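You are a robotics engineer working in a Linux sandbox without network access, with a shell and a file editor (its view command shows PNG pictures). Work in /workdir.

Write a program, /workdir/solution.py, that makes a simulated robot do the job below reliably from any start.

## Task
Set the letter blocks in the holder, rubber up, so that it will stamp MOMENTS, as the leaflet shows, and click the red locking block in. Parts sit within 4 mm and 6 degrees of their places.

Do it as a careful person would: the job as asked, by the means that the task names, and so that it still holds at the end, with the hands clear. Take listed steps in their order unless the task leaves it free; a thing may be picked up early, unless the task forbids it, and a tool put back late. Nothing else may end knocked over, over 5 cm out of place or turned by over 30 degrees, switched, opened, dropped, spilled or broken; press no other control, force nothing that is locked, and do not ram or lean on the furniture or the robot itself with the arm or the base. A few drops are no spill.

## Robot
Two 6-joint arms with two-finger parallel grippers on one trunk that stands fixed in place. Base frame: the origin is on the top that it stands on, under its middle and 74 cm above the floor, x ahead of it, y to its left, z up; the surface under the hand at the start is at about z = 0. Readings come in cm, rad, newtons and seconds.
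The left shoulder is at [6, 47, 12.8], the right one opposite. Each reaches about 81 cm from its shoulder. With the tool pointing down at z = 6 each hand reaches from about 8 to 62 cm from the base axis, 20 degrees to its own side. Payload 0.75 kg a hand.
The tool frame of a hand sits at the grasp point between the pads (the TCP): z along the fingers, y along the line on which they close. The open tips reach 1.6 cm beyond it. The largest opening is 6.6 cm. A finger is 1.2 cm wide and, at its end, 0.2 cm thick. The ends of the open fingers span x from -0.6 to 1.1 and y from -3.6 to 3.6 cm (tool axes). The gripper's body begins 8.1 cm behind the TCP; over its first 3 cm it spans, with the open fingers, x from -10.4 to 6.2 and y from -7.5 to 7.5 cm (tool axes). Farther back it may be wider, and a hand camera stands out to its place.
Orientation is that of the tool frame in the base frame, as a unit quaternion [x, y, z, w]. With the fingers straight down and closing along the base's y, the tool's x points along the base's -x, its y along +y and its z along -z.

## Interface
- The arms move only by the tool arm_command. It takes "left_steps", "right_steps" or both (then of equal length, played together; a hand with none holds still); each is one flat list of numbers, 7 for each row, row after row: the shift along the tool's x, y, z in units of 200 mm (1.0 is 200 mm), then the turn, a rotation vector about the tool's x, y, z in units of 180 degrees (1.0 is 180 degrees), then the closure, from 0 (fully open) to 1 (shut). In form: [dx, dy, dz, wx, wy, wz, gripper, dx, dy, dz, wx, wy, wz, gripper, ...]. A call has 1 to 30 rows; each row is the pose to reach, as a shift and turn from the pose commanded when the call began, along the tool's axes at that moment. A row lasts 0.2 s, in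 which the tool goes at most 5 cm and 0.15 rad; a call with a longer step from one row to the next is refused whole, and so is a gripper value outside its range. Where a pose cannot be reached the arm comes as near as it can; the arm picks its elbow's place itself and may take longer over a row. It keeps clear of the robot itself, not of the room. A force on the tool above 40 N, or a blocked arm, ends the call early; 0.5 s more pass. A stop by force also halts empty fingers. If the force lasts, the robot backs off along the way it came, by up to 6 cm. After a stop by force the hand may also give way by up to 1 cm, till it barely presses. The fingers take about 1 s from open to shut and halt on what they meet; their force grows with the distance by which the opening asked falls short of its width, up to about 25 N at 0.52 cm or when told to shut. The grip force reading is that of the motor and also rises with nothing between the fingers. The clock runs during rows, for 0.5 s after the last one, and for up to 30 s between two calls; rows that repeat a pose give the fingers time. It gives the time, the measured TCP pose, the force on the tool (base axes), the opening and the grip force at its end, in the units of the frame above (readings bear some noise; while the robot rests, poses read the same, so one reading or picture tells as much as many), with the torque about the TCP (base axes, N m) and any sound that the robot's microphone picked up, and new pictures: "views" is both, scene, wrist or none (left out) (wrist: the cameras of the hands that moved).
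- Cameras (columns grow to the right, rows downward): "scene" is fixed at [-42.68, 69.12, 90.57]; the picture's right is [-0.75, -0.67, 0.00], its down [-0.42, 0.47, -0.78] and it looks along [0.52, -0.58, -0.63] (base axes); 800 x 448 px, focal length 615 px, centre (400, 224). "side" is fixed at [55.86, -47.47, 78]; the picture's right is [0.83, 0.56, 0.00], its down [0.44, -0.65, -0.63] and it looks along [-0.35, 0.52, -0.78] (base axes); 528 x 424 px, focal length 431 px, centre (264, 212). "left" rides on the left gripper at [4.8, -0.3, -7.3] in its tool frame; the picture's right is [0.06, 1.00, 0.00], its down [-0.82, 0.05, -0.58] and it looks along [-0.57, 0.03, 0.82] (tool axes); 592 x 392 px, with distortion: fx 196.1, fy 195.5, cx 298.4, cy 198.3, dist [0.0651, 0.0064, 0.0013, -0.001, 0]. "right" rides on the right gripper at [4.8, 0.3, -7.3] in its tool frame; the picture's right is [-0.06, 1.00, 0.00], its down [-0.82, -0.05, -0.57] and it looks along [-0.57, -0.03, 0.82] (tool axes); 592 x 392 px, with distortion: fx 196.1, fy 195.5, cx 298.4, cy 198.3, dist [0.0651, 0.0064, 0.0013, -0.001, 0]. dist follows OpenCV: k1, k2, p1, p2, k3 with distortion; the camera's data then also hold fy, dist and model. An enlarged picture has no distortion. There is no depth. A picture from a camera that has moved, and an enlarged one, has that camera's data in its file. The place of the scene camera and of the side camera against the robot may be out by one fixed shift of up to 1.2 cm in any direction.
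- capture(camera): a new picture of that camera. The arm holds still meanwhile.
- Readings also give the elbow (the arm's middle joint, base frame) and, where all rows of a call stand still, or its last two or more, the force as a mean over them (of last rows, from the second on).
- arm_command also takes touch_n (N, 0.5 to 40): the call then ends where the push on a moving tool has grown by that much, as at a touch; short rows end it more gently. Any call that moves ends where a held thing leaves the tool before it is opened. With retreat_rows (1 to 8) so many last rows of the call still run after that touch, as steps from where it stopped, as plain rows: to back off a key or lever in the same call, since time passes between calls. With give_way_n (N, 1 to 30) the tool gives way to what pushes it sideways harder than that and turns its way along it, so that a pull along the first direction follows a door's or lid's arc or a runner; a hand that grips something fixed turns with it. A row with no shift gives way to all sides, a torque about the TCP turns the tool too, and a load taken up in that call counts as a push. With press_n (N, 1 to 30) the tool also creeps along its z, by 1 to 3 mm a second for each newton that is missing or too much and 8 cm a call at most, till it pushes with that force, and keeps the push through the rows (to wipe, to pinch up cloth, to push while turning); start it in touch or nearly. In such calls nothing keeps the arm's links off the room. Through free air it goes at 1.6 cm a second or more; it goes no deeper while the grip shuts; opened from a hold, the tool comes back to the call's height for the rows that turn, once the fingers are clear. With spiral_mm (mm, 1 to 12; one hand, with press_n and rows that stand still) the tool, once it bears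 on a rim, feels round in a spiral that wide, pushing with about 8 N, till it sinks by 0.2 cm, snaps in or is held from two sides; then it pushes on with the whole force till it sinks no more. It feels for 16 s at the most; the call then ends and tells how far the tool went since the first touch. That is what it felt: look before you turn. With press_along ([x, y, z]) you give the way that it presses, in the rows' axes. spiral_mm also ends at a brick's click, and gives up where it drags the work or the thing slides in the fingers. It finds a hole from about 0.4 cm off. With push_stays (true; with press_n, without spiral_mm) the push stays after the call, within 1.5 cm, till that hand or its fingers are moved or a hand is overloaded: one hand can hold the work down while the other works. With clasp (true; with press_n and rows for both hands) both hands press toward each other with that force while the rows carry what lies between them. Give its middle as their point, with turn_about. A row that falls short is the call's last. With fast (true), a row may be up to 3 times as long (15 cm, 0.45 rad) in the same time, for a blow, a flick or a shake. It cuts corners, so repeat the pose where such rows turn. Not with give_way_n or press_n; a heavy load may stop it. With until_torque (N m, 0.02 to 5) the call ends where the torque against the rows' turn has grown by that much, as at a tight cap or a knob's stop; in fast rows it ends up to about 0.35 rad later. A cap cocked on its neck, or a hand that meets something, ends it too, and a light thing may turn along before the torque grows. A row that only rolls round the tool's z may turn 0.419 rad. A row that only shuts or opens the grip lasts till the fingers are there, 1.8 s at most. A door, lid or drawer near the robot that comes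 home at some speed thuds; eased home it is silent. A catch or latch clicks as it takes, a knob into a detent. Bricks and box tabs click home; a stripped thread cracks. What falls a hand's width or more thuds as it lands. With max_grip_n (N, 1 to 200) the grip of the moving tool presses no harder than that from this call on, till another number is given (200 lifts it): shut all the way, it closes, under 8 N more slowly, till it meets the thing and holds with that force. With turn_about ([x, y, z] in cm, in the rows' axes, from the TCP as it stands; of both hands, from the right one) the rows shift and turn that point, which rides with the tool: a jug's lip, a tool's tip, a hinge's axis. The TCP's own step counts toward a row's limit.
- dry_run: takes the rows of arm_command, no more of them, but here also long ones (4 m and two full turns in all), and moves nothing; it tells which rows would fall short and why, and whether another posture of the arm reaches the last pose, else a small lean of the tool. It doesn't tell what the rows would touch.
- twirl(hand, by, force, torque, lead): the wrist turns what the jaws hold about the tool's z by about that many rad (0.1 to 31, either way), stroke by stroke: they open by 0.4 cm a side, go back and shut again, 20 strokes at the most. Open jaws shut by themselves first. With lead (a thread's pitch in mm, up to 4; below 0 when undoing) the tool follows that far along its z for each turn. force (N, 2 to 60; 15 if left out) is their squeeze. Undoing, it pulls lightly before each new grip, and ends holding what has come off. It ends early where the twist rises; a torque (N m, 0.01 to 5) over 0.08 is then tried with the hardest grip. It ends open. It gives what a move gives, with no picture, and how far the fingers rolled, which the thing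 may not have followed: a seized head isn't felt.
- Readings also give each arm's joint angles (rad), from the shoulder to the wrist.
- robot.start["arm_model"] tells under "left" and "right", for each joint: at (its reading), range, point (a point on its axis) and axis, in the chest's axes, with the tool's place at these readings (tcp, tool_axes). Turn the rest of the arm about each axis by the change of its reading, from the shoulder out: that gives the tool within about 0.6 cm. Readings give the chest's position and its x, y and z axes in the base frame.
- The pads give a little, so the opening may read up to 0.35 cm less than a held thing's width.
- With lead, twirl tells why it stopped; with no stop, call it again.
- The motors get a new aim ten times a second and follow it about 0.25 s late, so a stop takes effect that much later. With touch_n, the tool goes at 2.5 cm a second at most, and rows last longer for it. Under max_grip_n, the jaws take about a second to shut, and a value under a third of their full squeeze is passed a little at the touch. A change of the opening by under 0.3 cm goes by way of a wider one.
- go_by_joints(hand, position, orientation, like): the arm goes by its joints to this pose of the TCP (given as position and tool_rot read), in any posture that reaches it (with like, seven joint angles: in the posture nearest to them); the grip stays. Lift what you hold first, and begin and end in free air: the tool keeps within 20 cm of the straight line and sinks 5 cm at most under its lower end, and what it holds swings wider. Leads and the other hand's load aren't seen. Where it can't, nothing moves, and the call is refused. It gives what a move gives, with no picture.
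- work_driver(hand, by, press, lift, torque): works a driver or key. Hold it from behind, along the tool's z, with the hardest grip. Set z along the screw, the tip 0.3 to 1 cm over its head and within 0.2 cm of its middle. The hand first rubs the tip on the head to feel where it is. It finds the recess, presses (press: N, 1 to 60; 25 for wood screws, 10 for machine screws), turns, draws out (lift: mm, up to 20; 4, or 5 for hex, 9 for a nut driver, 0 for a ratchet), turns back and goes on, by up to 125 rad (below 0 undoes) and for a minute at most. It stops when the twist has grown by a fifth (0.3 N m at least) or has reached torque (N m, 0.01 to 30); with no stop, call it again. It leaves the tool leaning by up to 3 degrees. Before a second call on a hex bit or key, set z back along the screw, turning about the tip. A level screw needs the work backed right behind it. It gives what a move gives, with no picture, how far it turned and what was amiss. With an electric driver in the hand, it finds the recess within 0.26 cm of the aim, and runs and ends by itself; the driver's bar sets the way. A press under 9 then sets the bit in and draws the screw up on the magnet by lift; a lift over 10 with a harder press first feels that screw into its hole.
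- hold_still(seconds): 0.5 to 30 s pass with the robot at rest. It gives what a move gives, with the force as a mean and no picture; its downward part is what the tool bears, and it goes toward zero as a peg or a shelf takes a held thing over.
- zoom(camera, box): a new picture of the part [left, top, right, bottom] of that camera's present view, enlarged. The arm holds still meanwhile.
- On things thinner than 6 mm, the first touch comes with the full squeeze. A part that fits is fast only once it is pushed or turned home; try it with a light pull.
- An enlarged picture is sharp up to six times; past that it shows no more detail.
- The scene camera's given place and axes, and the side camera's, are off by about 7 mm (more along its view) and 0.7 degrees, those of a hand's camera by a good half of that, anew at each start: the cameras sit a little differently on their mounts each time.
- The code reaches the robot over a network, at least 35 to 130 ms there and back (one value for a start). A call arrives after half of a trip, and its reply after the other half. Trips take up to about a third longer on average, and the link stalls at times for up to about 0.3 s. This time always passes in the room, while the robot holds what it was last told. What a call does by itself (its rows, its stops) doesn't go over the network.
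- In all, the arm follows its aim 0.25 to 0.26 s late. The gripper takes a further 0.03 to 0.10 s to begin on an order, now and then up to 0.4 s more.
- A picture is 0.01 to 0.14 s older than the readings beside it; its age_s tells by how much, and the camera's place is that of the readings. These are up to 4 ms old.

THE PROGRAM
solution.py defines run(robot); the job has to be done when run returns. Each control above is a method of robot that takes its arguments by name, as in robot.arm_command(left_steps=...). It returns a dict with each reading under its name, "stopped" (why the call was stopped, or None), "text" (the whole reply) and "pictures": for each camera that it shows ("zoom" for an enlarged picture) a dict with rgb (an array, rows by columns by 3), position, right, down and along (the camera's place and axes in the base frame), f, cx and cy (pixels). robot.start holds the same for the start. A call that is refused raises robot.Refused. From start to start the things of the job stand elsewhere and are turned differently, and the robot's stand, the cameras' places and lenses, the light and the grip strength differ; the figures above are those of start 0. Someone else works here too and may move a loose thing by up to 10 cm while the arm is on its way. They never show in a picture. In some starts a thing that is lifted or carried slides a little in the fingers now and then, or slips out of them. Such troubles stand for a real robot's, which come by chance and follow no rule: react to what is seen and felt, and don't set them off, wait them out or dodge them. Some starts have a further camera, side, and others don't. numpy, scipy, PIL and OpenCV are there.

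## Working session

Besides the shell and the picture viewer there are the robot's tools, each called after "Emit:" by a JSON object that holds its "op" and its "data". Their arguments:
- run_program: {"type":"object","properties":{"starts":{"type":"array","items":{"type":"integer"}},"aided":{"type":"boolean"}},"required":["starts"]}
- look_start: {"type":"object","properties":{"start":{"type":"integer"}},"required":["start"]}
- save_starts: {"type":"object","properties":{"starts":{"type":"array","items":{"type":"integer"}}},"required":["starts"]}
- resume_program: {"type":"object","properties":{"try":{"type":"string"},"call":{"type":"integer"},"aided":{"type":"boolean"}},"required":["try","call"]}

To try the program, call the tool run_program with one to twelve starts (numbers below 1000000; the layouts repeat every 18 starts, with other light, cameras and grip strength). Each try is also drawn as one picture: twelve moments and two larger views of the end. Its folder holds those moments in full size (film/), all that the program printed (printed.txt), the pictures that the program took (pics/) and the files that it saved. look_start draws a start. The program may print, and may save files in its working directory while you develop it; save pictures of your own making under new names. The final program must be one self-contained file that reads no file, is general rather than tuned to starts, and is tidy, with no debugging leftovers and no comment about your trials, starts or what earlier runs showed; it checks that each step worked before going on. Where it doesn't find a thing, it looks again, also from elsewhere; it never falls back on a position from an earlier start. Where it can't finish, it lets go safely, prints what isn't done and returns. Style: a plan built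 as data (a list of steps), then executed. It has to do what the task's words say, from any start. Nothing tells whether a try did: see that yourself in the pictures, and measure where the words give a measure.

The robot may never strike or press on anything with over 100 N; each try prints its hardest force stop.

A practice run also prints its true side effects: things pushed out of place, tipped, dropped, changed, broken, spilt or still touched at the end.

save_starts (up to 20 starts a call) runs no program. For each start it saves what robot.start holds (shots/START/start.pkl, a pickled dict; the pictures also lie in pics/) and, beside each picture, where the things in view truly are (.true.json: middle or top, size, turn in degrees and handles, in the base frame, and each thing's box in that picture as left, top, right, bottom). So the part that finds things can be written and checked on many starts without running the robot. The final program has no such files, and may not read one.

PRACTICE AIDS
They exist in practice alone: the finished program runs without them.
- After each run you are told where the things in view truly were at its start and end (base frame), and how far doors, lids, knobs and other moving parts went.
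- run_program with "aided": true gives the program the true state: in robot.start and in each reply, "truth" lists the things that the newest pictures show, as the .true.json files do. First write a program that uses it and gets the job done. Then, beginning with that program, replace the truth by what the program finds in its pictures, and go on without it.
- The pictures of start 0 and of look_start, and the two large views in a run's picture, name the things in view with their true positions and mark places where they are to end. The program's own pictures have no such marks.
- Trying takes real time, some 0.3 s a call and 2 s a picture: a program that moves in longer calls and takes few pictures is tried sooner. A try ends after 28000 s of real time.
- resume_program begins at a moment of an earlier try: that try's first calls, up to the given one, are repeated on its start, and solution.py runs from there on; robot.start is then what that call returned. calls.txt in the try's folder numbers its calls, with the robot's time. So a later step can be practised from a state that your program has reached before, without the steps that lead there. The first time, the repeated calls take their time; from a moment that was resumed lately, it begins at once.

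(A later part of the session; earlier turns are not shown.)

```bash
cd /workdir/dev; cat p45_block.py p47_sight.py p48_ident.py rec.py common.py sub.py; cat ../runs/016_start11/notes.txt
```

```text
# ---------------------------------------------------------------- the blocks

# A block's frame lies in the middle of its body: x along the row, y to the letter's head, z to the marked face.
WIDTHS = {"M": 3.1, "O": 2.7, "E": 2.2, "N": 2.5, "T": 2.4, "S": 2.0, "A": 2.8, "R": 2.4, "red": 2.0}
RUBBER, ROUNDING = 0.25, 0.1

# Outlines of the rubber letters as x, y, x, y, ... in 0.1 mm, with the rubber on their left.
OUTLINES = {
    "M": [[-125, -115, -80, -115, -78, 45, -19, -115, 19, -115, 78, 45, 80, -115, 125, -115, 125, 115, 52, 115, 0, -42,
           -52, 115, -125, 115]],
    "O": [[-25, 114, -62, 98, -88, 67, -104, 22, -104, -22, -88, -67, -62, -98, -25, -114, 25, -114, 62, -98, 88, -67,
           104, -22, 104, 22, 88, 67, 62, 98, 25, 114],
          [-14, 76, 14, 76, 40, 61, 55, 35, 60, 0, 55, -35, 40, -61, 14, -76, -14, -76, -40, -61, -55, -35, -60, 0,
           -55, 35, -40, 61]],
    "E": [[-74, 115, -74, 78, 38, 78, 38, 20, -66, 20, -66, -16, 38, -16, 38, -78, -80, -78, -80, -115, 80, -115, 80, 115]],
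    "N": [[-95, 115, -95, -115, -41, -115, 54, 52, 54, -115, 95, -115, 95, 115, 41, 115, -54, -52, -54, 115]],
    "T": [[-88, 115, -88, 78, -22, 78, -22, -115, 22, -115, 22, 78, 88, 78, 88, 115]],
    "S": [[-18, 115, -42, 105, -59, 82, -64, 57, -34, 54, -25, 71, -10, 79, 12, 79, 28, 68, 31, 45, 14, 30, -46, 8,
           -62, -8, -70, -34, -68, -69, -50, -98, -20, -114, 23, -114, 56, -92, 69, -52, 38, -48, 26, -71, 12, -78,
           -18, -78, -32, -66, -36, -48, -28, -33, 48, 3, 62, 28, 65, 60, 55, 89, 38, 107, 17, 115]],
    "A": [[-28, 115, -109, -115, -62, -115, -43, -59, 43, -59, 62, -115, 109, -115, 28, 115], [0, 68, 31, -21, -31, -21]],
    "R": [[-18, 115, -52, 106, -75, 80, -83, 46, -75, 14, -60, -6, -41, -19, -91, -115, -46, -115, -2, -28, 47, -28,
           47, -115, 91, -115, 91, 115], [-15, 78, 47, 78, 47, 10, 0, 10, -30, 26, -39, 50, -32, 68]],
    "red": [],
}
CORNERS = np.array(list(itertools.product((-1, 1), repeat=3)), float)
FACES = np.vstack([np.eye(3), -np.eye(3)])
HALF_TURN, OVERTURN = make_pose(turn(math.pi * Z)), make_pose(turn(math.pi * X))


class Kind:
    """The shape of one sort of block."""

    def __init__(self, name):
        self.name = name
        self.half = np.array([WIDTHS[name] / 2, 1.5, 1.25 if name == "red" else 1.3])
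        self.twins = [np.eye(4), HALF_TURN] if name in ("O", "N", "red") else [np.eye(4)]
        self.outlines = [np.c_[np.reshape(outline, (-1, 2)) / 100, np.full(len(outline) // 2, self.half[2])]
                         for outline in OUTLINES[name]]
        strokes = [Edges.line(start, end, np.cross(unit(end - start), Z), "dark", 0.09)
                   for outline in self.outlines for start, end in zip(outline, np.roll(outline, -1, axis=0))]
        self.letter = Edges.join(strokes) if strokes else None

    def box(self, pose):
        return pose @ make_pose(position=RUBBER / 2 * Z), self.half + RUBBER / 2 * Z

    def edges(self, eye, scale):
        lines, core = [], self.half - ROUNDING
        for axis, first, second in itertools.product(range(3), (-1, 1), (-1, 1)):
            along, one, other = np.eye(3)[axis], first * np.eye(3)[axis - 1], second * np.eye(3)[axis - 2]
            middle = (one + other) * core
            facing = sorted((unit(eye - middle) @ one, unit(eye - middle) @ other))
            if facing[0] > 0.2:
                normal, inside = unit(one + other), "any"
            elif facing[0] < 0 < facing[1]:
                normal, inside = unit(np.cross(along, eye - middle)), self.name
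                normal = normal * np.sign(normal @ (one + other))
            else:
                continue
            middle, reach = middle + ROUNDING * normal, along * (core[axis] - 0.1)
            lines.append(Edges.line(middle - reach, middle + reach, normal, inside, 0.09))
        if self.letter and unit(eye - self.half * Z)[2] > 0.25:
            rise = RUBBER * (np.sum((eye - self.letter.points) * self.letter.outward, axis=1) < 0)
            lines.append(replace(self.letter, points=self.letter.points + np.outer(rise, Z)))
        return Edges.join(lines)


KINDS = {name: Kind(name) for name in WIDTHS}


# ---------------------------------------------------------------- finding blocks in a picture

# The ways a block can lie: marked face up, on one of four sides, or marked face down.
LIES = [np.eye(3), *(turn(sign * axis * 90 * DEG) for axis in (X, Y) for sign in (1, -1)), turn(math.pi * X)]


class Patch:
    """The part of a picture round a place, as seen straight on, for trying out poses of a block."""

    def __init__(self, picture, place, slack, fineness=6):
        self.eye, self.place, self.fineness = picture.eye, place, fineness
        self.middle, self.slack, rim = round(2.8 * fineness), round(slack * fineness), round(1.5 * fineness)
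        ahead = unit(place - self.eye)
        right = unit(np.cross(picture.pose[:3, 1], ahead))
        self.axes = np.column_stack([right, np.cross(ahead, right), ahead])
        steps = np.arange(-self.middle - self.slack - rim, self.middle + self.slack + rim + 1) / self.fineness
        points = place + steps[None, :, None] * self.axes[:, 0] + steps[:, None, None] * self.axes[:, 1]
        blurred = cv2.GaussianBlur(picture.rgb, (0, 0), max(0.3 * picture.scale(place) / self.fineness, 0.1))
        rgb, seen = picture.sample(picture.project(points), blurred), picture.sees(points)
        ground = ground_likeness(rgb, seen, 8 * self.fineness)
        self.rgb, self.seen, self.ground = (image[rim:-rim, rim:-rim] for image in (rgb, seen, ground))
        self.darkness, self.bodies = np.float32(4 - np.log(self.rgb.max(axis=2) + 20)), {}

    def body(self, kind):
        """For each pixel, from -1 to 1, whether it shows the body of such a block."""
        if kind not in self.bodies:
            self.bodies[kind] = np.float32(np.where(self.seen, likeness(kind.name, self.rgb) * (2 - self.ground) - 1, -0.1))
        return self.bodies[kind]

    def suggests(self, kind):
        return (self.body(kind)[self.slack + 6:-self.slack - 6, self.slack + 6:-self.slack - 6] > -0.05).mean() > 0.1

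    def stencil(self, shapes, hull):
        image, outlines = np.zeros((3 * (2 * self.middle + 1),) * 2, np.uint8), []
        for shape in shapes:
            local = (shape - self.eye) @ self.axes
            pixels = local[:, :2] / local[:, 2:] * length(self.place - self.eye) * self.fineness
            outlines.append(np.int32(np.round((3 * (pixels + self.middle) + 1) * 8)))
        cv2.fillPoly(image, [cv2.convexHull(outlines[0])] if hull else outlines, 255, cv2.LINE_8, 3)
        return cv2.resize(image, None, fx=1 / 3, fy=1 / 3, interpolation=cv2.INTER_AREA).astype(np.float32) / 255

    def match(self, kind, rotation):
        """The best place for a block turned so: how much it explains (about 1 for a clear view), and its pose."""
        def total(image, stencil):
            return cv2.matchTemplate(image, stencil, cv2.TM_CCORR)

        pose = make_pose(rotation, self.place)
        corners = apply(pose, CORNERS * (kind.half - 0.06))
        body = self.stencil([corners], True)
        if kind.outlines and unit(self.eye - self.place) @ rotation[:, 2] > 0.25:
            face = self.stencil([corners[1::2]], True)
            letter = self.stencil([apply(pose, outline + 0.6 * RUBBER * Z) for outline in kind.outlines], False)
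            pattern = face * (letter - np.sum(face * letter) / face.sum())
            spread = total(self.darkness ** 2 + 0.01, face) - total(self.darkness, face) ** 2 / face.sum()
            alike = total(self.darkness, pattern) / np.sqrt(np.maximum(spread, 1e-3) * np.sum(pattern * letter) + 1e-6)
            merit = total(self.body(kind), body * (1 - letter)) + 2 * face.sum() * (alike - 0.4)
        else:
            merit = total(self.body(kind), body)
        _, best, _, corner = cv2.minMaxLoc(merit)
        ray = self.place - self.eye + self.axes[:, :2] @ (np.array(corner) - self.slack) / self.fineness
        return best / (3 * self.fineness) ** 2, make_pose(rotation, self.eye + ray * (self.place - self.eye)[2] / ray[2])

    def best(self, kind, lie, step):
        return max((self.match(kind, turn(yaw * DEG * Z) @ lie) for yaw in range(0, 360, step)), key=lambda one: one[0])

    def improve(self, kind, match):
        """Tip and turn a match while that makes it better."""
        for angle in (12, 12, 6, 4):
            for axis in (X, -X, Y, -Y, Z, -Z):
                match = max(match, self.match(kind, turn(angle * DEG * axis) @ match[1][:3, :3]), key=lambda one: one[0])
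        return match


class Spot:
    """A place with a loose thing: for each kind of block that it may be, how well that matches, and its pose."""

    def __init__(self, guesses):
        self.guesses = guesses

    @property
    def best(self):
        kind = max(self.guesses, key=lambda kind: self.guesses[kind][0])
        return kind, *self.guesses[kind]


def spot_blocks(pictures, allowed, also):
    """The spots that wide pictures show where allowed(points) holds; the places in also are tried in any case."""
    points = lattice(np.arange(-10, 62, 1 / 3), np.arange(-56, 56, 1 / 3), 2.2)[:, :, 0]
    total, weights = 0, []
    for picture in pictures:
        rgb, seen, ray = picture.sample(picture.project(points)), picture.sees(points), picture.eye - points
        clear = cv2.blur(np.float32(seen), (9, 9)) ** 2 * seen * np.clip(unit(ray)[..., 2] - 0.5, 0, 1)
        weights.append(clear / np.sum(ray ** 2, axis=-1))
        total = total + weights[-1] * (1 - ground_likeness(rgb, seen, 30))
    novel = np.float32(total / (sum(weights) + 1e-6))
    strength = (cv2.GaussianBlur(novel, (0, 0), 2.4) - cv2.GaussianBlur(novel, (0, 0), 7.5) / 2) * allowed(points)
    cells = list(zip(*np.nonzero((strength >= cv2.dilate(strength, np.ones((9, 9)))) & (strength > 0.12))))
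    cells += [np.unravel_index(np.linalg.norm(points - place, axis=-1).argmin(), strength.shape) for place in also]
    spots = []
    for cell in cells:
        views = np.array([weight[cell] for weight in weights])
        views[np.argsort(-views)[2:]] = 0
        patches = {Patch(picture, points[cell], 1.5): view / views.sum() for picture, view in zip(pictures, views) if view}
        guesses = {}
        for kind in KINDS.values():
            if any(patch.suggests(kind) for patch in patches):
                matches = [(share, *patch.best(kind, LIES[0], 18)) for patch, share in patches.items()]
                guesses[kind] = sum(share * merit for share, merit, _ in matches), max(matches, key=lambda one: one[:2])[2]
        if guesses:
            spots.append(Spot(guesses))
    kept = []
    for spot in sorted(spots, key=lambda spot: -spot.best[1]):
        if all(length((spot.best[2] - other.best[2])[:2, 3]) > 1.8 for other in kept):
            kept.append(spot)
    return kept


def top_face(pose):
    return FACES[np.argmax(FACES @ pose[2, :3])]


def tilt_of(pose):
    """The angle by which a block is off lying flat on a face."""
    return math.acos(min(np.abs(pose[2, :3]).max(), 1))


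def facing(picture, pose, normal):
    """How squarely a picture sees the face of a block that has this normal."""
    return unit(picture.eye - pose[:3, 3] - 1.3 * normal) @ normal


def rib_strength(picture, pose):
    """How strongly the face that the pose of a locking block turns to +z shows stripes half a cm apart."""
    ys = np.arange(-1.25, 1.25, 0.025)
    points = apply(pose, lattice(np.linspace(-0.55, 0.55, 23), ys, KINDS["red"].half[2])[:, :, 0])
    shade = np.log(picture.sample(picture.project(points))[..., 0] + 8).mean(axis=0)
    waves = np.abs(np.fft.rfft(shade - np.polyval(np.polyfit(ys, shade, 3), ys))) / len(ys)
    return float(np.mean(waves[[5, 10, 15]]) / (np.median(waves[2:20]) + 0.001))


def refit(picture, kind, pose, spread):
    """Fit a block closely, starting from a pose near its own."""
    fit = fit_edges(picture, kind.edges, pose, spread)
    fit = fit_edges(picture, kind.edges, fit.pose, np.array(spread) * 0.4 ** np.ndim(spread))
    fit.kind, fit.merit = kind, Patch(picture, fit.pose[:3, 3], 0.1, 16).match(kind, fit.pose[:3, :3])[0]
    return fit


def recognise(picture, wanted, place, slack):
    """Fits of the block that rests near a place in a close picture, of the wanted kind or another; the best first."""
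    patch = Patch(picture, place, slack)
    rough = [(kind, patch.best(kind, lie, 10)) for kind in KINDS.values() if kind is wanted or patch.suggests(kind)
             for lie in (LIES if kind is wanted else LIES[:2])]
    rough += [(kind, patch.improve(kind, match)) for kind, match in rough if kind is wanted or match[0] > 0.3]
    rough.sort(key=lambda one: -one[1][0])
    fits = []
    for kind, (merit, pose) in rough:
        if merit > max(rough[0][1][0] - 0.4, 0.2):
            tipping = 0.1 if tilt_of(pose) > DEG else 0.015
            fits += [refit(picture, kind, pose @ twin, [0.25, 0.25, 0.4, tipping, tipping, 0.07])
                     for twin in (np.eye(4), HALF_TURN)[:2 if kind.name == "S" else 1]]
    return sorted((fit for fit in fits if fit.merit > 0.4 and fit.support > 0.3),
                  key=lambda fit: 0.1 * (tilt_of(fit.pose) > 4 * DEG) - fit.merit - fit.support)


def read_marks(picture, fits, plain):
    """The fit that best suits the faces known to be plain, whose normals it adds to, and whether its mark is in view."""
    if fits[0].kind.name == "red":
        fits = [replace(fit, pose=fit.pose @ twin) for fit in fits[:1] for twin in (np.eye(4), OVERTURN)]
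        fits.sort(key=lambda fit: -facing(picture, fit.pose, fit.pose[:3, 2]))
    best = fits[0]
    note("marks", round(facing(picture, best.pose, best.pose[:3, 2]), 2), round(rib_strength(picture, best.pose), 2)) if best.kind.name == "red" else None  # dev
    if facing(picture, best.pose, best.pose[:3, 2]) > 0.3 and (best.kind.letter or rib_strength(picture, best.pose) > 1.5):
        return best, True
    plain += [face for face in FACES @ best.pose[:3, :3].T if facing(picture, best.pose, face) > 0.35]
    return next((fit for fit in fits if all(fit.pose[:3, 2] @ face < 0.7 for face in plain)), best), False


NOTES = []
CLOCK = [None]


def note(*words, fit=None, holder=None, picture=None, quiet=False):
    log = CLOCK[0].log if CLOCK[0] else []
    text = f"[{len(log) - 1}] " + " ".join(str(word) for word in words).replace("np.float64", "").replace("'", "")
    shown = fit or holder
    if shown is not None and picture is not None:
        model = fit.kind.edges if fit else bench_edges
        edges = model(apply(invert(shown.pose), picture.eye), 10)
        points = apply(shown.pose, edges.points)
        NOTES.append((text, len(log) - 1, picture.project(points[picture.sees(points)]).astype(np.float32), shown.pose))
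    else:
        NOTES.append((text, len(log) - 1, None, None))


class Recorder:
    def __init__(self, robot):
        self._robot, self.start, self.Refused, self.log = robot, robot.start, robot.Refused, [("start", {}, robot.start)]

    def __getattr__(self, name):
        def call(**arguments):
            try:
                reply = getattr(self._robot, name)(**arguments)
            except self.Refused as refusal:
                self.log.append((name, arguments, str(refusal)))
                raise
            self.log.append((name, arguments, reply))
            return reply
        return call


plain_run = run


def run(robot):
    import pickle, builtins
    np.set_printoptions(linewidth=200, suppress=True, precision=3)
    robot = CLOCK[0] = Recorder(robot)
    globals()["print"] = lambda *words: (note("PRINT", *words), builtins.print(f"[{len(robot.log) - 1}]", *words))
    try:
        plain_run(robot)
    finally:
        pickle.dump(robot.log, open("log.pkl", "wb"))
        pickle.dump(NOTES, open("notes.pkl", "wb"))
        open("notes.txt", "w").write("\n".join(one[0] for one in NOTES) + "\n")
import os; os.environ["OMP_NUM_THREADS"]=os.environ["OPENBLAS_NUM_THREADS"]="1"
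import pickle,numpy as np,glob,os,sys
np.set_printoptions(linewidth=200,suppress=True,precision=3)
def src(*names): return ''.join(open(f'/workdir/dev/{n}.py').read() for n in names)
def parts(upto='p99'): return ''.join(open(f).read() for f in sorted(glob.glob('/workdir/dev/p[0-9][0-9]_*.py')) if os.path.basename(f)[:3]<=upto)
def sub(f,*pairs):
    s=open('/workdir/dev/'+f).read()
    for a,b in pairs:
        assert s.count(a)>=1,(f,a)
        s=s.replace(a,b)
    open('/workdir/dev/'+f,'w').write(s)
[21] survey [0.84 0.83 0.86 0.83 0.78 0.73 0.8  0.78] [25.27 -6.26 -1.58] [(A, (1.63), [35.9, -2.8]), (M, (1.54), [39.7, -17.0]), (O, (1.42), [26.1, -21.7]), (M, (1.37), [18.0, 3.2]), (T, (1.03), [25.6, 9.3]), (E, (1.02), [7.6, -17.0]), (N, (0.99), [43.1, -4.9]), (S, (0.77), [15.0, -6.5]), (R, (0.68), [29.5, -26.2]), (red, (0.58), [18.4, 17.5]), (red, (0.57), [24.4, 2.9]), (R, (0.27), [11.5, 38.2]), (R, (0.26), [3.2, -1.8])]
[23] examine M right [(M, 1.77, 0.76, 1), (M, 1.77, 0.76, 1)]
[23] way M right 0.0 1 None
[26] follow 1.8 0.7 [0.02 0.01 0.06] [0.1 0.5 0.1]
[28] follow 1.86 0.68 [ 0.02 -0.02 -0.05] [-0.  -0.2 -0.1]
[31] follow 1.81 0.65 [ 0.01  0.02 -0.05] [-0.4  0.1  0.1]
[33] took 2.9 [0.08 0.07 0.07]
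[37] holder 0.9 137 [ 0.03 -0.02  0.02] [-0.  -0.1 -0. ]
[37] grip 1.89 0.72 [ 0.04 -0.02  0.03  0.13  0.31  0.07]
[40] holder 0.88 64 [ 0.01  0.01 -0.01] [ 0.1 -0.  -0. ]
[40] grip 1.85 0.65 [-0.    0.    0.01  0.07  0.62  0.05]
[47] entry [ 0.04 -0.02  0.08 -0.01 -0.03 -0.08] [-0.6 -0.2 -0.2]
[48] in [ 7.93 -0.21  3.68] [3.5 0.3 0.1] [ 1.3  2.3 -0.4]
[50] home [ 0.08 -0.17  0.1 ] [0.3 0.2 0.1] [0.8 2.1 0.8]
[54] holder 0.76 127 [ 0.01 -0.02 -0.03] [ 0.  -0.1 -0. ]
[54] seated M 1.71 0.77 [-0.23  0.    0.07] [-0.7 -1.8  0.5]
[56] examine O right [(O, 1.79, 0.83, 0), (O, 1.79, 0.83, 0)]
[56] way O right 0.0 0 None
[59] follow 1.75 0.82 [-0.26  0.18 -0.05] [ 0.5  0.4 -0.1]
[62] follow 1.76 0.79 [ 0.01 -0.03  0.03] [ 0.  -0.  -0.1]
[64] follow 1.72 0.72 [-0.02  0.02 -0.03] [-0.  -0.1  0. ]
[65] took 2.87 [0.03 0.02 0.17]
[68] holder 0.76 228 [ 0.01  0.04 -0.01] [ 0. -0. -0.]
[68] grip 1.71 0.81 [ 0.   -0.01  0.09 -0.05  0.02  0.15]
[70] holder 0.77 164 [ 0.01 -0.02 -0.  ] [-0. -0. -0.]
[70] grip 1.68 0.72 [-0.   -0.    0.02 -0.01  0.08 -0.33]
[70] seated M 1.21 0.78 [-0.67  0.04  0.09] [1.3 1.8 0.1]
[77] entry [-0.02 -0.01  0.    0.02  0.18  0.12] [-0.4 -1.2 -0.9]
[78] in [ 4.62 -0.03  3.69] [ 3.6 -0.  -0.2] [ 1.6  0.7 -0.1]
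[80] home [-0.31 -0.01  0.23] [0.7 1.1 0.4] [ 2.7  7.8 -2. ]
[84] holder 0.68 186 [ 0.    0.03 -0.02] [ 0.  -0.1  0. ]
[84] seated O 1.33 0.9 [-0.07 -0.03  0.17] [-0.4  1.7 -0.3]
[87] examine M left [(M, 1.93, 0.68, 0), (M, 1.92, 0.68, 0)]
[87] way M right 0.2 0 None
[91] follow 1.85 0.69 [ 0.44 -0.16 -0.01] [-0.4 -0.2 -0.4]
[95] follow 1.82 0.65 [0.06 0.02 0.01] [-0.  -0.1 -0. ]
[97] follow 1.81 0.65 [ 0.05 -0.01 -0.05] [ 0.2  0.2 -0. ]
[98] took 2.91 [-0.04  0.1   0.21]
[101] holder 0.79 203 [ 0.01  0.02 -0.  ] [-0. -0.  0.]
[101] grip 1.67 0.71 [-0.09 -0.01  0.18 -0.12  0.79  0.01]
[103] holder 0.77 162 [ 0.01  0.01 -0.01] [ 0. -0. -0.]
[103] grip 1.65 0.61 [ 0.   -0.01  0.02 -0.03 -0.14  0.1 ]
[103] seated O 0.76 0.82 [ 0.15 -0.    0.15] [ 1.5 -1.2 -0.6]
[109] entry [-0.01  0.    0.01 -0.07 -0.   -0.16] [-0.4 -1.2 -0.8]
[110] in [ 2.31 -0.01  3.63] [ 3.8 -0.  -0.3] [1.6 1.5 0.2]
[112] home [0.03 0.04 0.19] [0.4 0.6 0.3] [1.2 5.2 2.9]
[116] holder 0.69 167 [-0.   -0.    0.01] [-0. -0.  0.]
[116] seated M 1.49 0.77 [-0.03 -0.03  0.03] [-0.2  1.9  0.1]
[118] examine E right [(E, 1.31, 0.81, 1), (E, 1.31, 0.81, 1)]
[118] way E right 0.0 1 None
[120] follow 1.31 0.78 [ 0.17  0.02 -0.01] [ 0.3  0.  -0.1]
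[122] follow 1.28 0.73 [0.06 0.05 0.04] [ 0.  -0.1 -0.2]
[124] follow 1.31 0.72 [0.04 0.02 0.01] [-0.1 -0.   0. ]
[126] took 2.92 [-0.02  0.11  0.02]
[130] holder 0.81 206 [ 0.02 -0.04  0.  ] [-0. -0.  0.]
[130] grip 1.48 0.8 [ 0.06 -0.02 -0.03 -0.09 -0.12  0.09]
[132] holder 0.81 114 [ 0.01 -0.01  0.01] [ 0. -0. -0.]
[132] grip 1.42 0.82 [-0.01 -0.    0.02  0.02  0.82  0.16]
[132] seated M 1.12 0.7 [-0.   -0.01  0.04] [ 0.4 -0.8  0.1]
[136] entry [-0.    0.02 -0.   -0.28 -0.02  0.28] [-1.  -1.  -1.1]
[137] in [-0.38 -0.14  3.58] [ 3.7 -0.  -0. ] [ 0.1 -0.3  0.3]
[139] home [-0.09 -0.11  0.17] [0.1 0.9 0.2] [1.7 3.  0.9]
[143] holder 0.78 145 [ 0.01 -0.    0.01] [-0.  -0.1  0. ]
[143] seated E 1.36 0.88 [-0.15  0.    0.08] [-0.7 -1.   0.2]
[145] examine N right [(N, 1.43, 0.82, 1), (N, 1.43, 0.81, 1)]
[145] way N right 0.4 6 None
[148] follow 1.36 0.71 [0.1  0.42 0.24] [ 0.3 -0.4  0. ]
[150] follow 1.18 0.66 [ 0.06 -0.01  0.  ] [-0.  0. -0.]
[152] follow 1.16 0.62 [0.04 0.01 0.01] [-0.1  0.  -0.1]
[153] took 2.9 [0.03 0.04 0.21]
[156] holder 0.8 158 [-0.01  0.04 -0.02] [-0.   0.1 -0. ]
[156] grip 0.94 0.68 [ 0.02 -0.01  0.24 -0.2   1.55  0.1 ]
[158] holder 0.73 106 [-0.    0.01  0.01] [-0.  0. -0.]
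[158] grip 0.88 0.63 [ 0.   -0.    0.01  0.09  0.33 -0.06]
[158] seated E 0.96 0.92 [0.05 0.01 0.15] [ 0.3  2.1 -0. ]
[166] entry [-0.02 -0.06  0.08 -0.18  0.07 -0.03] [-0.6 -1.4 -0.8]
[167] in [-2.69 -0.04  3.74] [ 3.6  0.1 -0.1] [ 0.6 -1.7 -0.6]
[169] home [0.04 0.01 0.22] [0.3 0.6 0.2] [0.6 1.8 0.2]
[173] holder 0.68 175 [-0.01  0.    0.  ] [ 0. -0.  0.]
[173] seated N 0.95 0.84 [ 0.01 -0.02  0.03] [0.  1.4 0.1]
[176] examine T left [(T, 1.68, 0.82, 0), (T, 1.68, 0.82, 0)]
[176] way T left 0.2 6 None
[179] follow 1.64 0.82 [ 0.05  0.06 -0.11] [-0.1  0.1 -0.1]
[181] follow 1.75 0.75 [-0.02 -0.    0.05] [ 0.2 -0.1  0. ]
[183] follow 1.72 0.74 [-0.02  0.01  0.03] [-0.1  0.2 -0. ]
[184] took 2.92 [-0.03  0.01  0.14]
[188] holder 0.68 139 [ 0.01  0.01 -0.  ] [ 0. -0.  0.]
[188] grip 1.63 0.73 [ 0.07  0.01  0.34 -0.18  0.44 -0.38]
[191] holder 0.51 84 [0. 0. 0.] [-0. -0.  0.]
[191] grip 1.66 0.71 [ 0.   -0.   -0.01 -0.18 -0.17  0.07]
[191] seated N 1.19 0.91 [ 0.13 -0.05  0.16] [-0.4 -1.5  0.3]
[201] entry [-0.06  0.02 -0.    0.11  0.06 -0.1 ] [-0.4  1.4 -1.1]
[202] in [-5.35 -0.05  3.62] [ 3.7 -0.1  0.2] [-0.2  2.2 -1.6]
[204] home [0.17 0.07 0.18] [0.1 0.2 0.1] [-2.3  5.  -0.4]
[208] holder 0.58 144 [ 0.   -0.01  0.01] [ 0. -0.  0.]
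[208] seated T 1.56 0.83 [0.12 0.02 0.12] [-0.4 -0.2 -0.3]
[212] examine S right [(S, 0.87, 0.64, 15), (S, 0.83, 0.58, 15), (S, 0.84, 0.36, 1)]
[212] way S right 0.3 19 None
[215] follow 0.78 0.66 [ 0.31 -0.32  0.01] [0.6 1.5 0.4]
[217] follow 0.73 0.63 [0.07 0.01 0.01] [ 0.1 -0.2  0.3]
[220] follow 0.69 0.61 [ 0.06  0.01 -0.03] [ 0.1 -0.1  0.2]
[221] took 2.9 [-0.14 -0.   -0.03]
[225] holder 0.82 124 [0. 0. 0.] [-0.  0. -0.]
[225] grip 0.96 0.73 [-0.03 -0.01 -0.1  -0.22  0.42 -0.37]
[227] holder 0.77 78 [-0. -0.  0.] [-0.  0. -0.]
[227] grip 0.91 0.64 [-0.02 -0.    0.03 -0.02  0.51 -0.45]
[227] seated T 1.54 0.81 [0.25 0.03 0.12] [ 0.2 -0.4 -0.2]
[235] entry [ 0.01 -0.02 -0.02  0.06 -0.11  0.01] [1.1 5.1 0. ]
[236] in [-7.17 -0.05  3.79] [ 3.3 -0.1 -0.2] [-0.1 -0.9  0.1]
[238] home [0.17 0.02 0.25] [0.3 0.3 0.2] [0.8 4.1 1.5]
[242] holder 0.6 117 [-0.   -0.01  0.01] [-0. -0.  0.]
[242] seated S 0.94 0.86 [ 0.05 -0.03  0.14] [ 0.   2.1 -0.4]
[245] examine red left [(red, 0.76, 0.68, 0), (red, 0.76, 0.68, 0), (red, 0.76, 0.68, 0)]
[245] marks 0.89 3.77
[245] way red left 2.2 0 None
[247] follow 0.76 0.68 [0.58 0.19 0.2 ] [-0.9 -0.6 -0.1]
[251] follow 0.85 0.64 [ 0.1  -0.02 -0.12] [1.3 1.2 0.5]
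[253] follow 0.93 0.72 [0.03 0.01 0.02] [-0.   0.1  0.1]
[254] took 2.85 [ 0.04  0.04 -0.02]
[257] holder 0.8 105 [-0.    0.01 -0.  ] [-0.  0. -0.]
[257] grip 0.93 0.64 [-0.04  0.03  0.37  0.66  2.6  -0.53]
[259] holder 0.65 49 [-0.   -0.    0.01] [-0. -0.  0.]
[259] grip 0.91 0.56 [ 0.02 -0.03 -0.05 -0.58  0.01 -0.24]
[259] seated S 1.3 0.79 [ 0.16 -0.03  0.22] [ 0.5  1.2 -0.4]
[267] entry [-0.03  0.01 -0.1   0.23  0.13  0.03] [-0.7 -0.1 -0.7]
[268] in [-9.02 -0.02  3.53] [ 3.4 -0.1  0.3] [ 1.   0.5 -0.2]
[270] home [-0.07  0.03  0.08] [-0.1 -0.5 -0.1] [ 1.4 -3.6  2.1]
[271] press 16 snap [ 2.1 -2.   9.4]
[275] holder 0.5 94 [-0.    0.01  0.01] [ 0. -0. -0.]
[275] seated red 0.71 0.8 [ 0.05  0.01 -0.  ] [-0.3 -0.1 -0. ]
```

View /workdir/runs/016_start11/film.png

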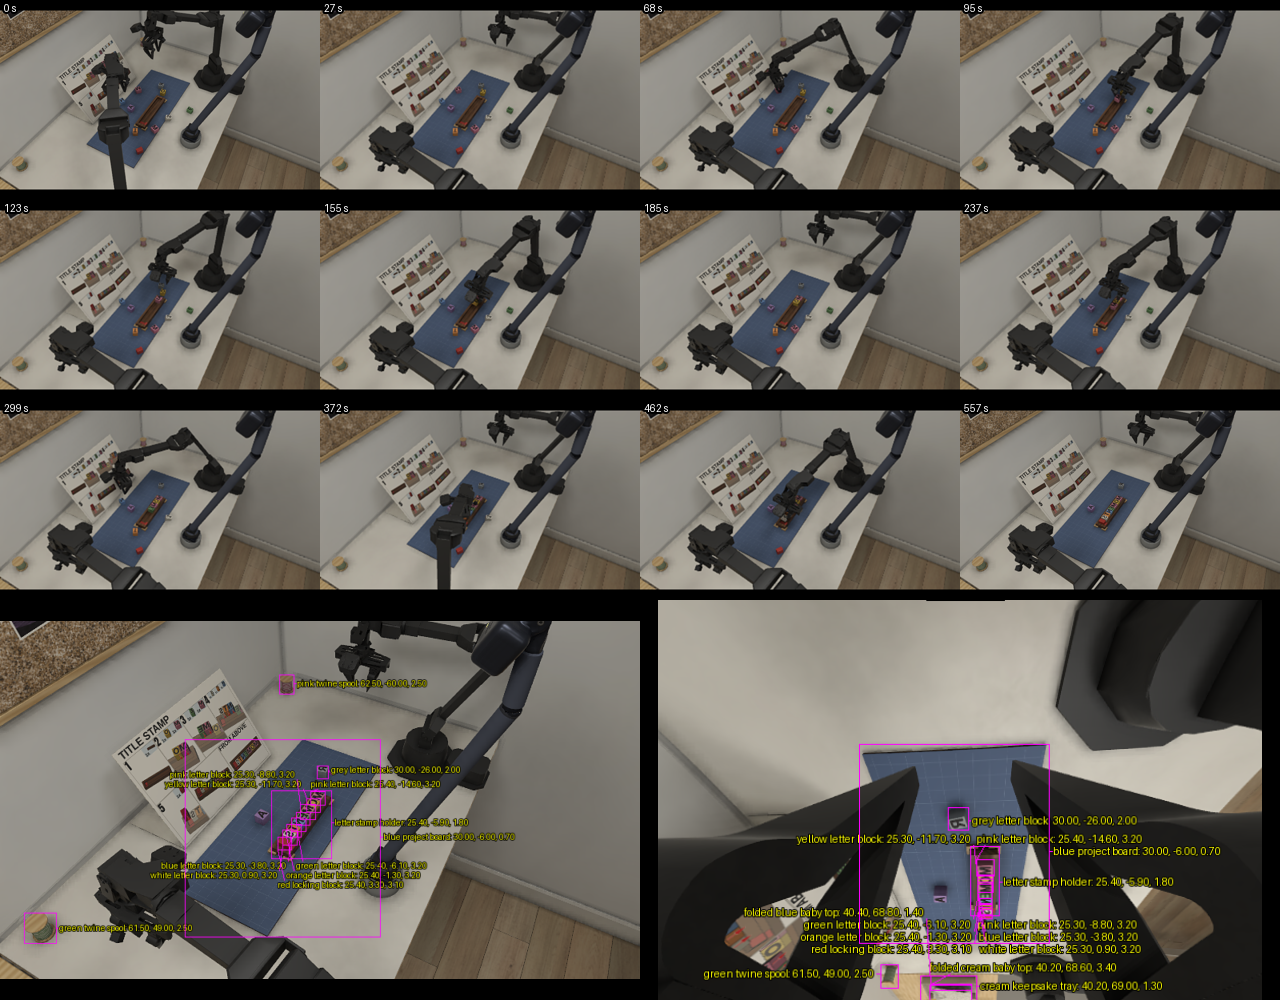

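```bash
cd /workdir; ls runs/016_start11; ls runs/016_start11/film; cat dev/replay.py; cat dev/t_list.py; python dev/t_list.py 2>/dev/null || (cd dev; python t_list.py)
```

```text
calls.txt
film
film.png
log.pkl
notes.pkl
notes.txt
pics
printed.txt
solution.py
00_0s.png
01_27s.png
02_68s.png
03_95s.png
04_123s.png
05_155s.png
06_185s.png
07_237s.png
08_299s.png
09_372s.png
10_462s.png
11_557s.png
from common import *
exec(parts('p59')+src('e10'))
class Refused(Exception): pass
class Replay:
    Refused=Refused
        s.all=pickle.load(open(path,'rb')); s.start=s.all[0][2]; s.i=0; s.log=[s.all[0]]
    def __getattr__(s,name):
        def call(**a):
            s.i+=1; n,_,r=s.all[s.i]; assert n==name,(n,name,s.i); s.log.append(s.all[s.i])
            if isinstance(r,str): raise Refused(r)
            return r
        return call
import json,glob
for n in range(18):
    T={}
    for f in glob.glob(f'/workdir/shots/{n}/pics/*.true.json'):
        for t in json.load(open(f))['things']: T[(t['name'],tuple(t['centre']))]=t
    print(n,' '.join(f"{t['name'].split()[0][:3]}({t['centre'][0]},{t['centre'][1]},{t['centre'][2]};{t['yaw']:.0f},{t['tilt']})" for k,t in sorted(T.items()) if 'block' in t['name'] or 'stamp' in t['name']))
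0 blu(12.1,-8.0,1.4;-3,0) gre(35.7,-31.1,2.0;131,0) gre(30.0,-21.0,2.0;-78,0) let(25.5,-1.0,1.8;-90,0) ora(38.2,-18.8,2.0;-98,0) pin(23.0,25.3,2.0;-119,0) pin(41.2,-10.0,2.0;141,0) pur(36.0,2.5,2.0;-95,0) red(45.3,-2.4,1.3;89,0) tit(58.6,3.5,13.3;-91,0) whi(31.3,6.9,2.0;62,0) yel(35.2,-8.0,2.0;76,0)
1 blu(13.0,30.6,2.0;-77,0) gre(24.7,-10.6,2.0;168,0) gre(20.0,-21.0,2.0;-78,0) let(15.5,-1.0,1.8;-90,0) ora(21.9,-39.5,1.4;-160,0) pin(5.6,-24.3,1.8;178,18) pin(22.0,24.1,2.0;-177,0) pur(26.0,2.5,2.0;-95,0) red(35.7,12.5,1.0;166,90) tit(48.0,-1.0,13.3;-90,0) whi(12.8,-34.9,1.6;43,17) yel(5.7,16.6,1.8;88,23)
2 blu(25.1,18.3,2.0;39,0) gre(33.4,-15.7,2.0;-93,0) gre(30.0,-21.0,2.0;-78,0) let(25.5,-1.0,1.8;-90,0) ora(44.3,9.0,1.8;75,18) pin(29.9,23.8,2.0;-60,0) pin(33.1,-34.8,1.7;167,13) pur(36.0,2.5,2.0;-95,0) red(14.0,-1.0,1.3;-12,0) tit(58.0,-1.0,13.3;-90,0) whi(19.7,-13.1,2.0;14,0) yel(35.5,25.2,2.0;-73,0)
3 blu(15.1,6.2,1.7;-91,15) gre(42.7,-21.0,2.0;61,0) gre(30.0,-26.0,2.0;-78,0) let(25.5,-6.0,1.8;-90,0) ora(27.9,9.9,2.0;-106,0) pin(18.2,-6.3,2.0;-47,0) pin(28.9,27.6,1.7;-44,11) pur(36.0,-2.5,2.0;-95,0) red(41.2,-1.6,1.9;116,0) tit(58.2,-5.2,13.3;-89,0) whi(41.7,11.9,2.0;167,0) yel(10.7,27.8,1.4;-21,0)
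4 blu(45.8,19.8,2.0;-80,0) gre(47.6,-22.0,2.0;-52,0) gre(35.0,-26.0,2.0;-78,0) let(30.5,-6.0,1.8;-90,0) ora(46.1,14.6,2.0;64,0) pin(20.6,21.1,1.8;-12,16) pin(46.2,-11.6,2.0;106,0) pur(41.0,-2.5,2.0;-95,0) red(35.7,28.2,1.0;-67,90) tit(63.4,-7.4,13.3;-91,0) whi(15.9,-0.5,1.4;23,0) yel(48.1,1.2,2.0;162,0)
5 blu(8.7,-0.7,2.0;76,0) gre(4.9,-9.5,1.7;-163,20) gre(20.0,-21.0,2.0;-78,0) let(15.5,-1.0,1.8;-90,0) ora(29.7,20.5,2.0;-78,0) pin(6.6,7.5,2.0;-95,0) pin(12.5,29.6,2.0;-34,0) pur(26.0,2.5,2.0;-95,0) red(23.8,-6.5,1.9;-158,0) tit(47.8,-0.8,13.3;-88,0) whi(23.4,-29.8,2.0;-86,0) yel(8.8,-14.0,2.0;-81,0)
6 blu(2.8,-19.9,1.4;-151,0) gre(31.1,-20.1,2.0;-48,0) gre(20.0,-26.0,2.0;-78,0) ora(29.0,-28.2,2.0;176,0) pin(6.8,-6.7,2.0;-8,0) pin(34.6,11.7,1.8;45,13) pur(26.0,-2.5,2.0;-95,0) red(29.9,-8.8,1.9;-18,0) tit(48.2,-4.5,13.3;-90,0) whi(19.2,-20.4,2.0;164,0) yel(5.7,7.0,1.9;138,16)
7 blu(24.6,25.5,2.0;-26,0) gre(42.9,1.6,2.0;-71,0) gre(30.0,-21.0,2.0;-78,0) let(25.5,-1.0,1.8;-90,0) ora(44.2,-4.9,1.9;-105,20) pin(9.8,20.1,1.4;70,0) pin(14.5,-17.4,1.6;-111,10) pur(36.0,2.5,2.0;-95,0) red(20.4,34.1,1.0;-109,90) tit(57.6,-0.7,13.3;-89,0) whi(30.3,-34.1,1.8;-45,16) yel(44.5,-16.0,1.8;96,20)
8 blu(24.0,15.5,2.0;-173,0) gre(9.6,-27.3,1.4;-150,0) gre(30.0,-21.0,2.0;-78,0) let(25.5,-1.0,1.8;-90,0) ora(35.2,25.1,2.0;-71,0) pin(14.6,9.6,1.7;66,14) pin(32.7,-34.9,1.7;-38,10) pur(36.0,2.5,2.0;-95,0) red(39.5,8.7,1.9;-70,0) tit(58.2,-8.0,13.3;-90,0) whi(41.3,-8.0,2.0;99,0) yel(31.3,1.7,2.0;-82,0)
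9 blu(16.2,37.5,1.4;140,0) gre(39.7,-13.4,1.8;136,15) gre(25.0,-21.0,2.0;-78,0) let(20.5,-1.0,1.8;-90,0) ora(36.0,-23.4,2.0;164,0) pin(24.6,-36.7,1.4;-96,0) pin(26.8,9.1,2.0;59,0) pur(31.0,2.5,2.0;-95,0) red(17.7,20.2,1.9;-49,0) tit(53.1,-4.8,13.3;-89,0) whi(28.6,17.7,2.0;113,0) yel(14.5,29.4,2.0;8,0)
10 blu(22.9,4.1,2.0;-89,0) gre(46.1,-24.8,2.0;-94,0) gre(35.0,-26.0,2.0;-78,0) let(30.5,-6.0,1.8;-90,0) ora(45.5,-7.2,2.0;26,0) pin(20.2,-5.9,1.8;6,17) pin(28.1,24.0,2.0;12,0) pur(41.0,-2.5,2.0;-95,0) red(47.7,4.3,1.9;93,0) tit(62.9,-4.3,13.3;-88,0) whi(30.5,14.2,2.0;-170,0) yel(36.6,6.0,2.0;-146,0)
11 blu(43.2,-4.6,2.0;63,0) gre(7.6,-16.9,1.4;84,0) gre(30.0,-26.0,2.0;-78,0) let(25.5,-6.0,1.8;-90,0) ora(25.7,9.6,2.0;29,0) pin(18.0,3.5,2.0;157,0) pin(40.1,-16.6,2.0;51,0) pur(36.0,-2.5,2.0;-95,0) red(18.3,17.7,1.9;147,0) tit(58.0,-6.0,13.3;-90,0) whi(15.4,-6.4,1.8;122,15) yel(26.5,-21.5,2.0;-174,0)
12 blu(26.9,23.7,2.0;-149,0) gre(7.8,-7.6,1.4;-71,0) gre(25.0,-26.0,2.0;-78,0) let(20.5,-6.0,1.8;-90,0) ora(28.6,-7.6,2.0;132,0) pin(25.4,-35.6,2.0;64,0) pin(35.2,4.0,2.0;-175,0) pur(31.0,-2.5,2.0;-95,0) red(41.4,-22.3,1.0;-43,90) tit(53.4,-7.7,13.3;-90,0) whi(33.1,-13.7,2.0;129,0) yel(11.8,14.6,2.0;-135,0)
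13 blu(42.5,16.5,2.0;124,0) gre(43.2,-20.3,2.0;86,0) gre(30.0,-21.0,2.0;-78,0) let(25.5,-1.0,1.8;-90,0) ora(22.0,-35.5,1.2;65,90) pin(24.2,37.6,1.4;-148,0) pin(29.5,13.4,2.0;83,0) pur(36.0,2.5,2.0;-95,0) red(42.5,-8.5,1.9;41,0) tit(58.0,-1.0,13.3;-90,0) whi(32.3,-40.6,1.4;-30,0) yel(34.8,-21.3,2.0;107,0)
14 blu(20.7,9.0,1.8;132,17) gre(48.0,-4.6,2.0;-49,0) gre(35.0,-26.0,2.0;-78,0) let(30.5,-6.0,1.8;-90,0) ora(20.0,-14.7,1.7;-113,14) pin(29.4,-23.5,2.0;-125,0) pin(40.0,21.6,2.0;78,0) pur(41.0,-2.5,2.0;-95,0) red(45.4,11.3,1.9;37,0) tit(63.2,-1.8,13.3;-89,0) whi(38.5,13.8,2.0;170,0) yel(48.4,-16.9,2.0;145,0)
15 blu(17.3,14.9,2.0;-34,0) gre(3.4,-7.7,1.4;-4,0) gre(20.0,-21.0,2.0;-78,0) let(15.5,-1.0,1.8;-90,0) ora(15.3,-27.6,2.0;-174,0) pin(31.5,4.7,2.0;-117,0) pin(35.3,-4.5,1.7;62,15) pur(26.0,2.5,2.0;-95,0) red(3.5,12.2,1.0;-151,90) tit(48.3,-0.2,13.3;-91,0) whi(7.5,-14.3,2.0;-26,0) yel(34.3,-19.1,1.8;84,24)
16 blu(25.2,19.2,2.0;162,0) gre(26.4,-30.2,2.0;5,0) gre(20.0,-26.0,2.0;-78,0) ora(25.9,-22.9,2.0;-124,0) pin(23.0,-44.7,1.4;76,0) pin(29.2,4.5,2.0;57,0) red(10.3,22.3,1.9;-110,0) whi(1.4,-32.2,1.4;122,0) yel(31.6,-13.5,2.0;139,0)
17 blu(18.2,-11.1,2.0;105,0) gre(41.1,-25.5,2.0;166,0) gre(30.0,-21.0,2.0;-78,0) let(25.5,-1.0,1.8;-90,0) ora(42.7,1.8,2.0;-130,0) pin(15.8,25.5,1.9;5,26) pin(34.4,-28.3,2.0;-173,0) pur(36.0,2.5,2.0;-95,0) red(15.3,-1.1,1.6;49,15) tit(57.8,-0.9,13.3;-90,0) whi(37.4,17.9,2.0;95,0) yel(18.8,19.9,2.0;-119,0)
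```

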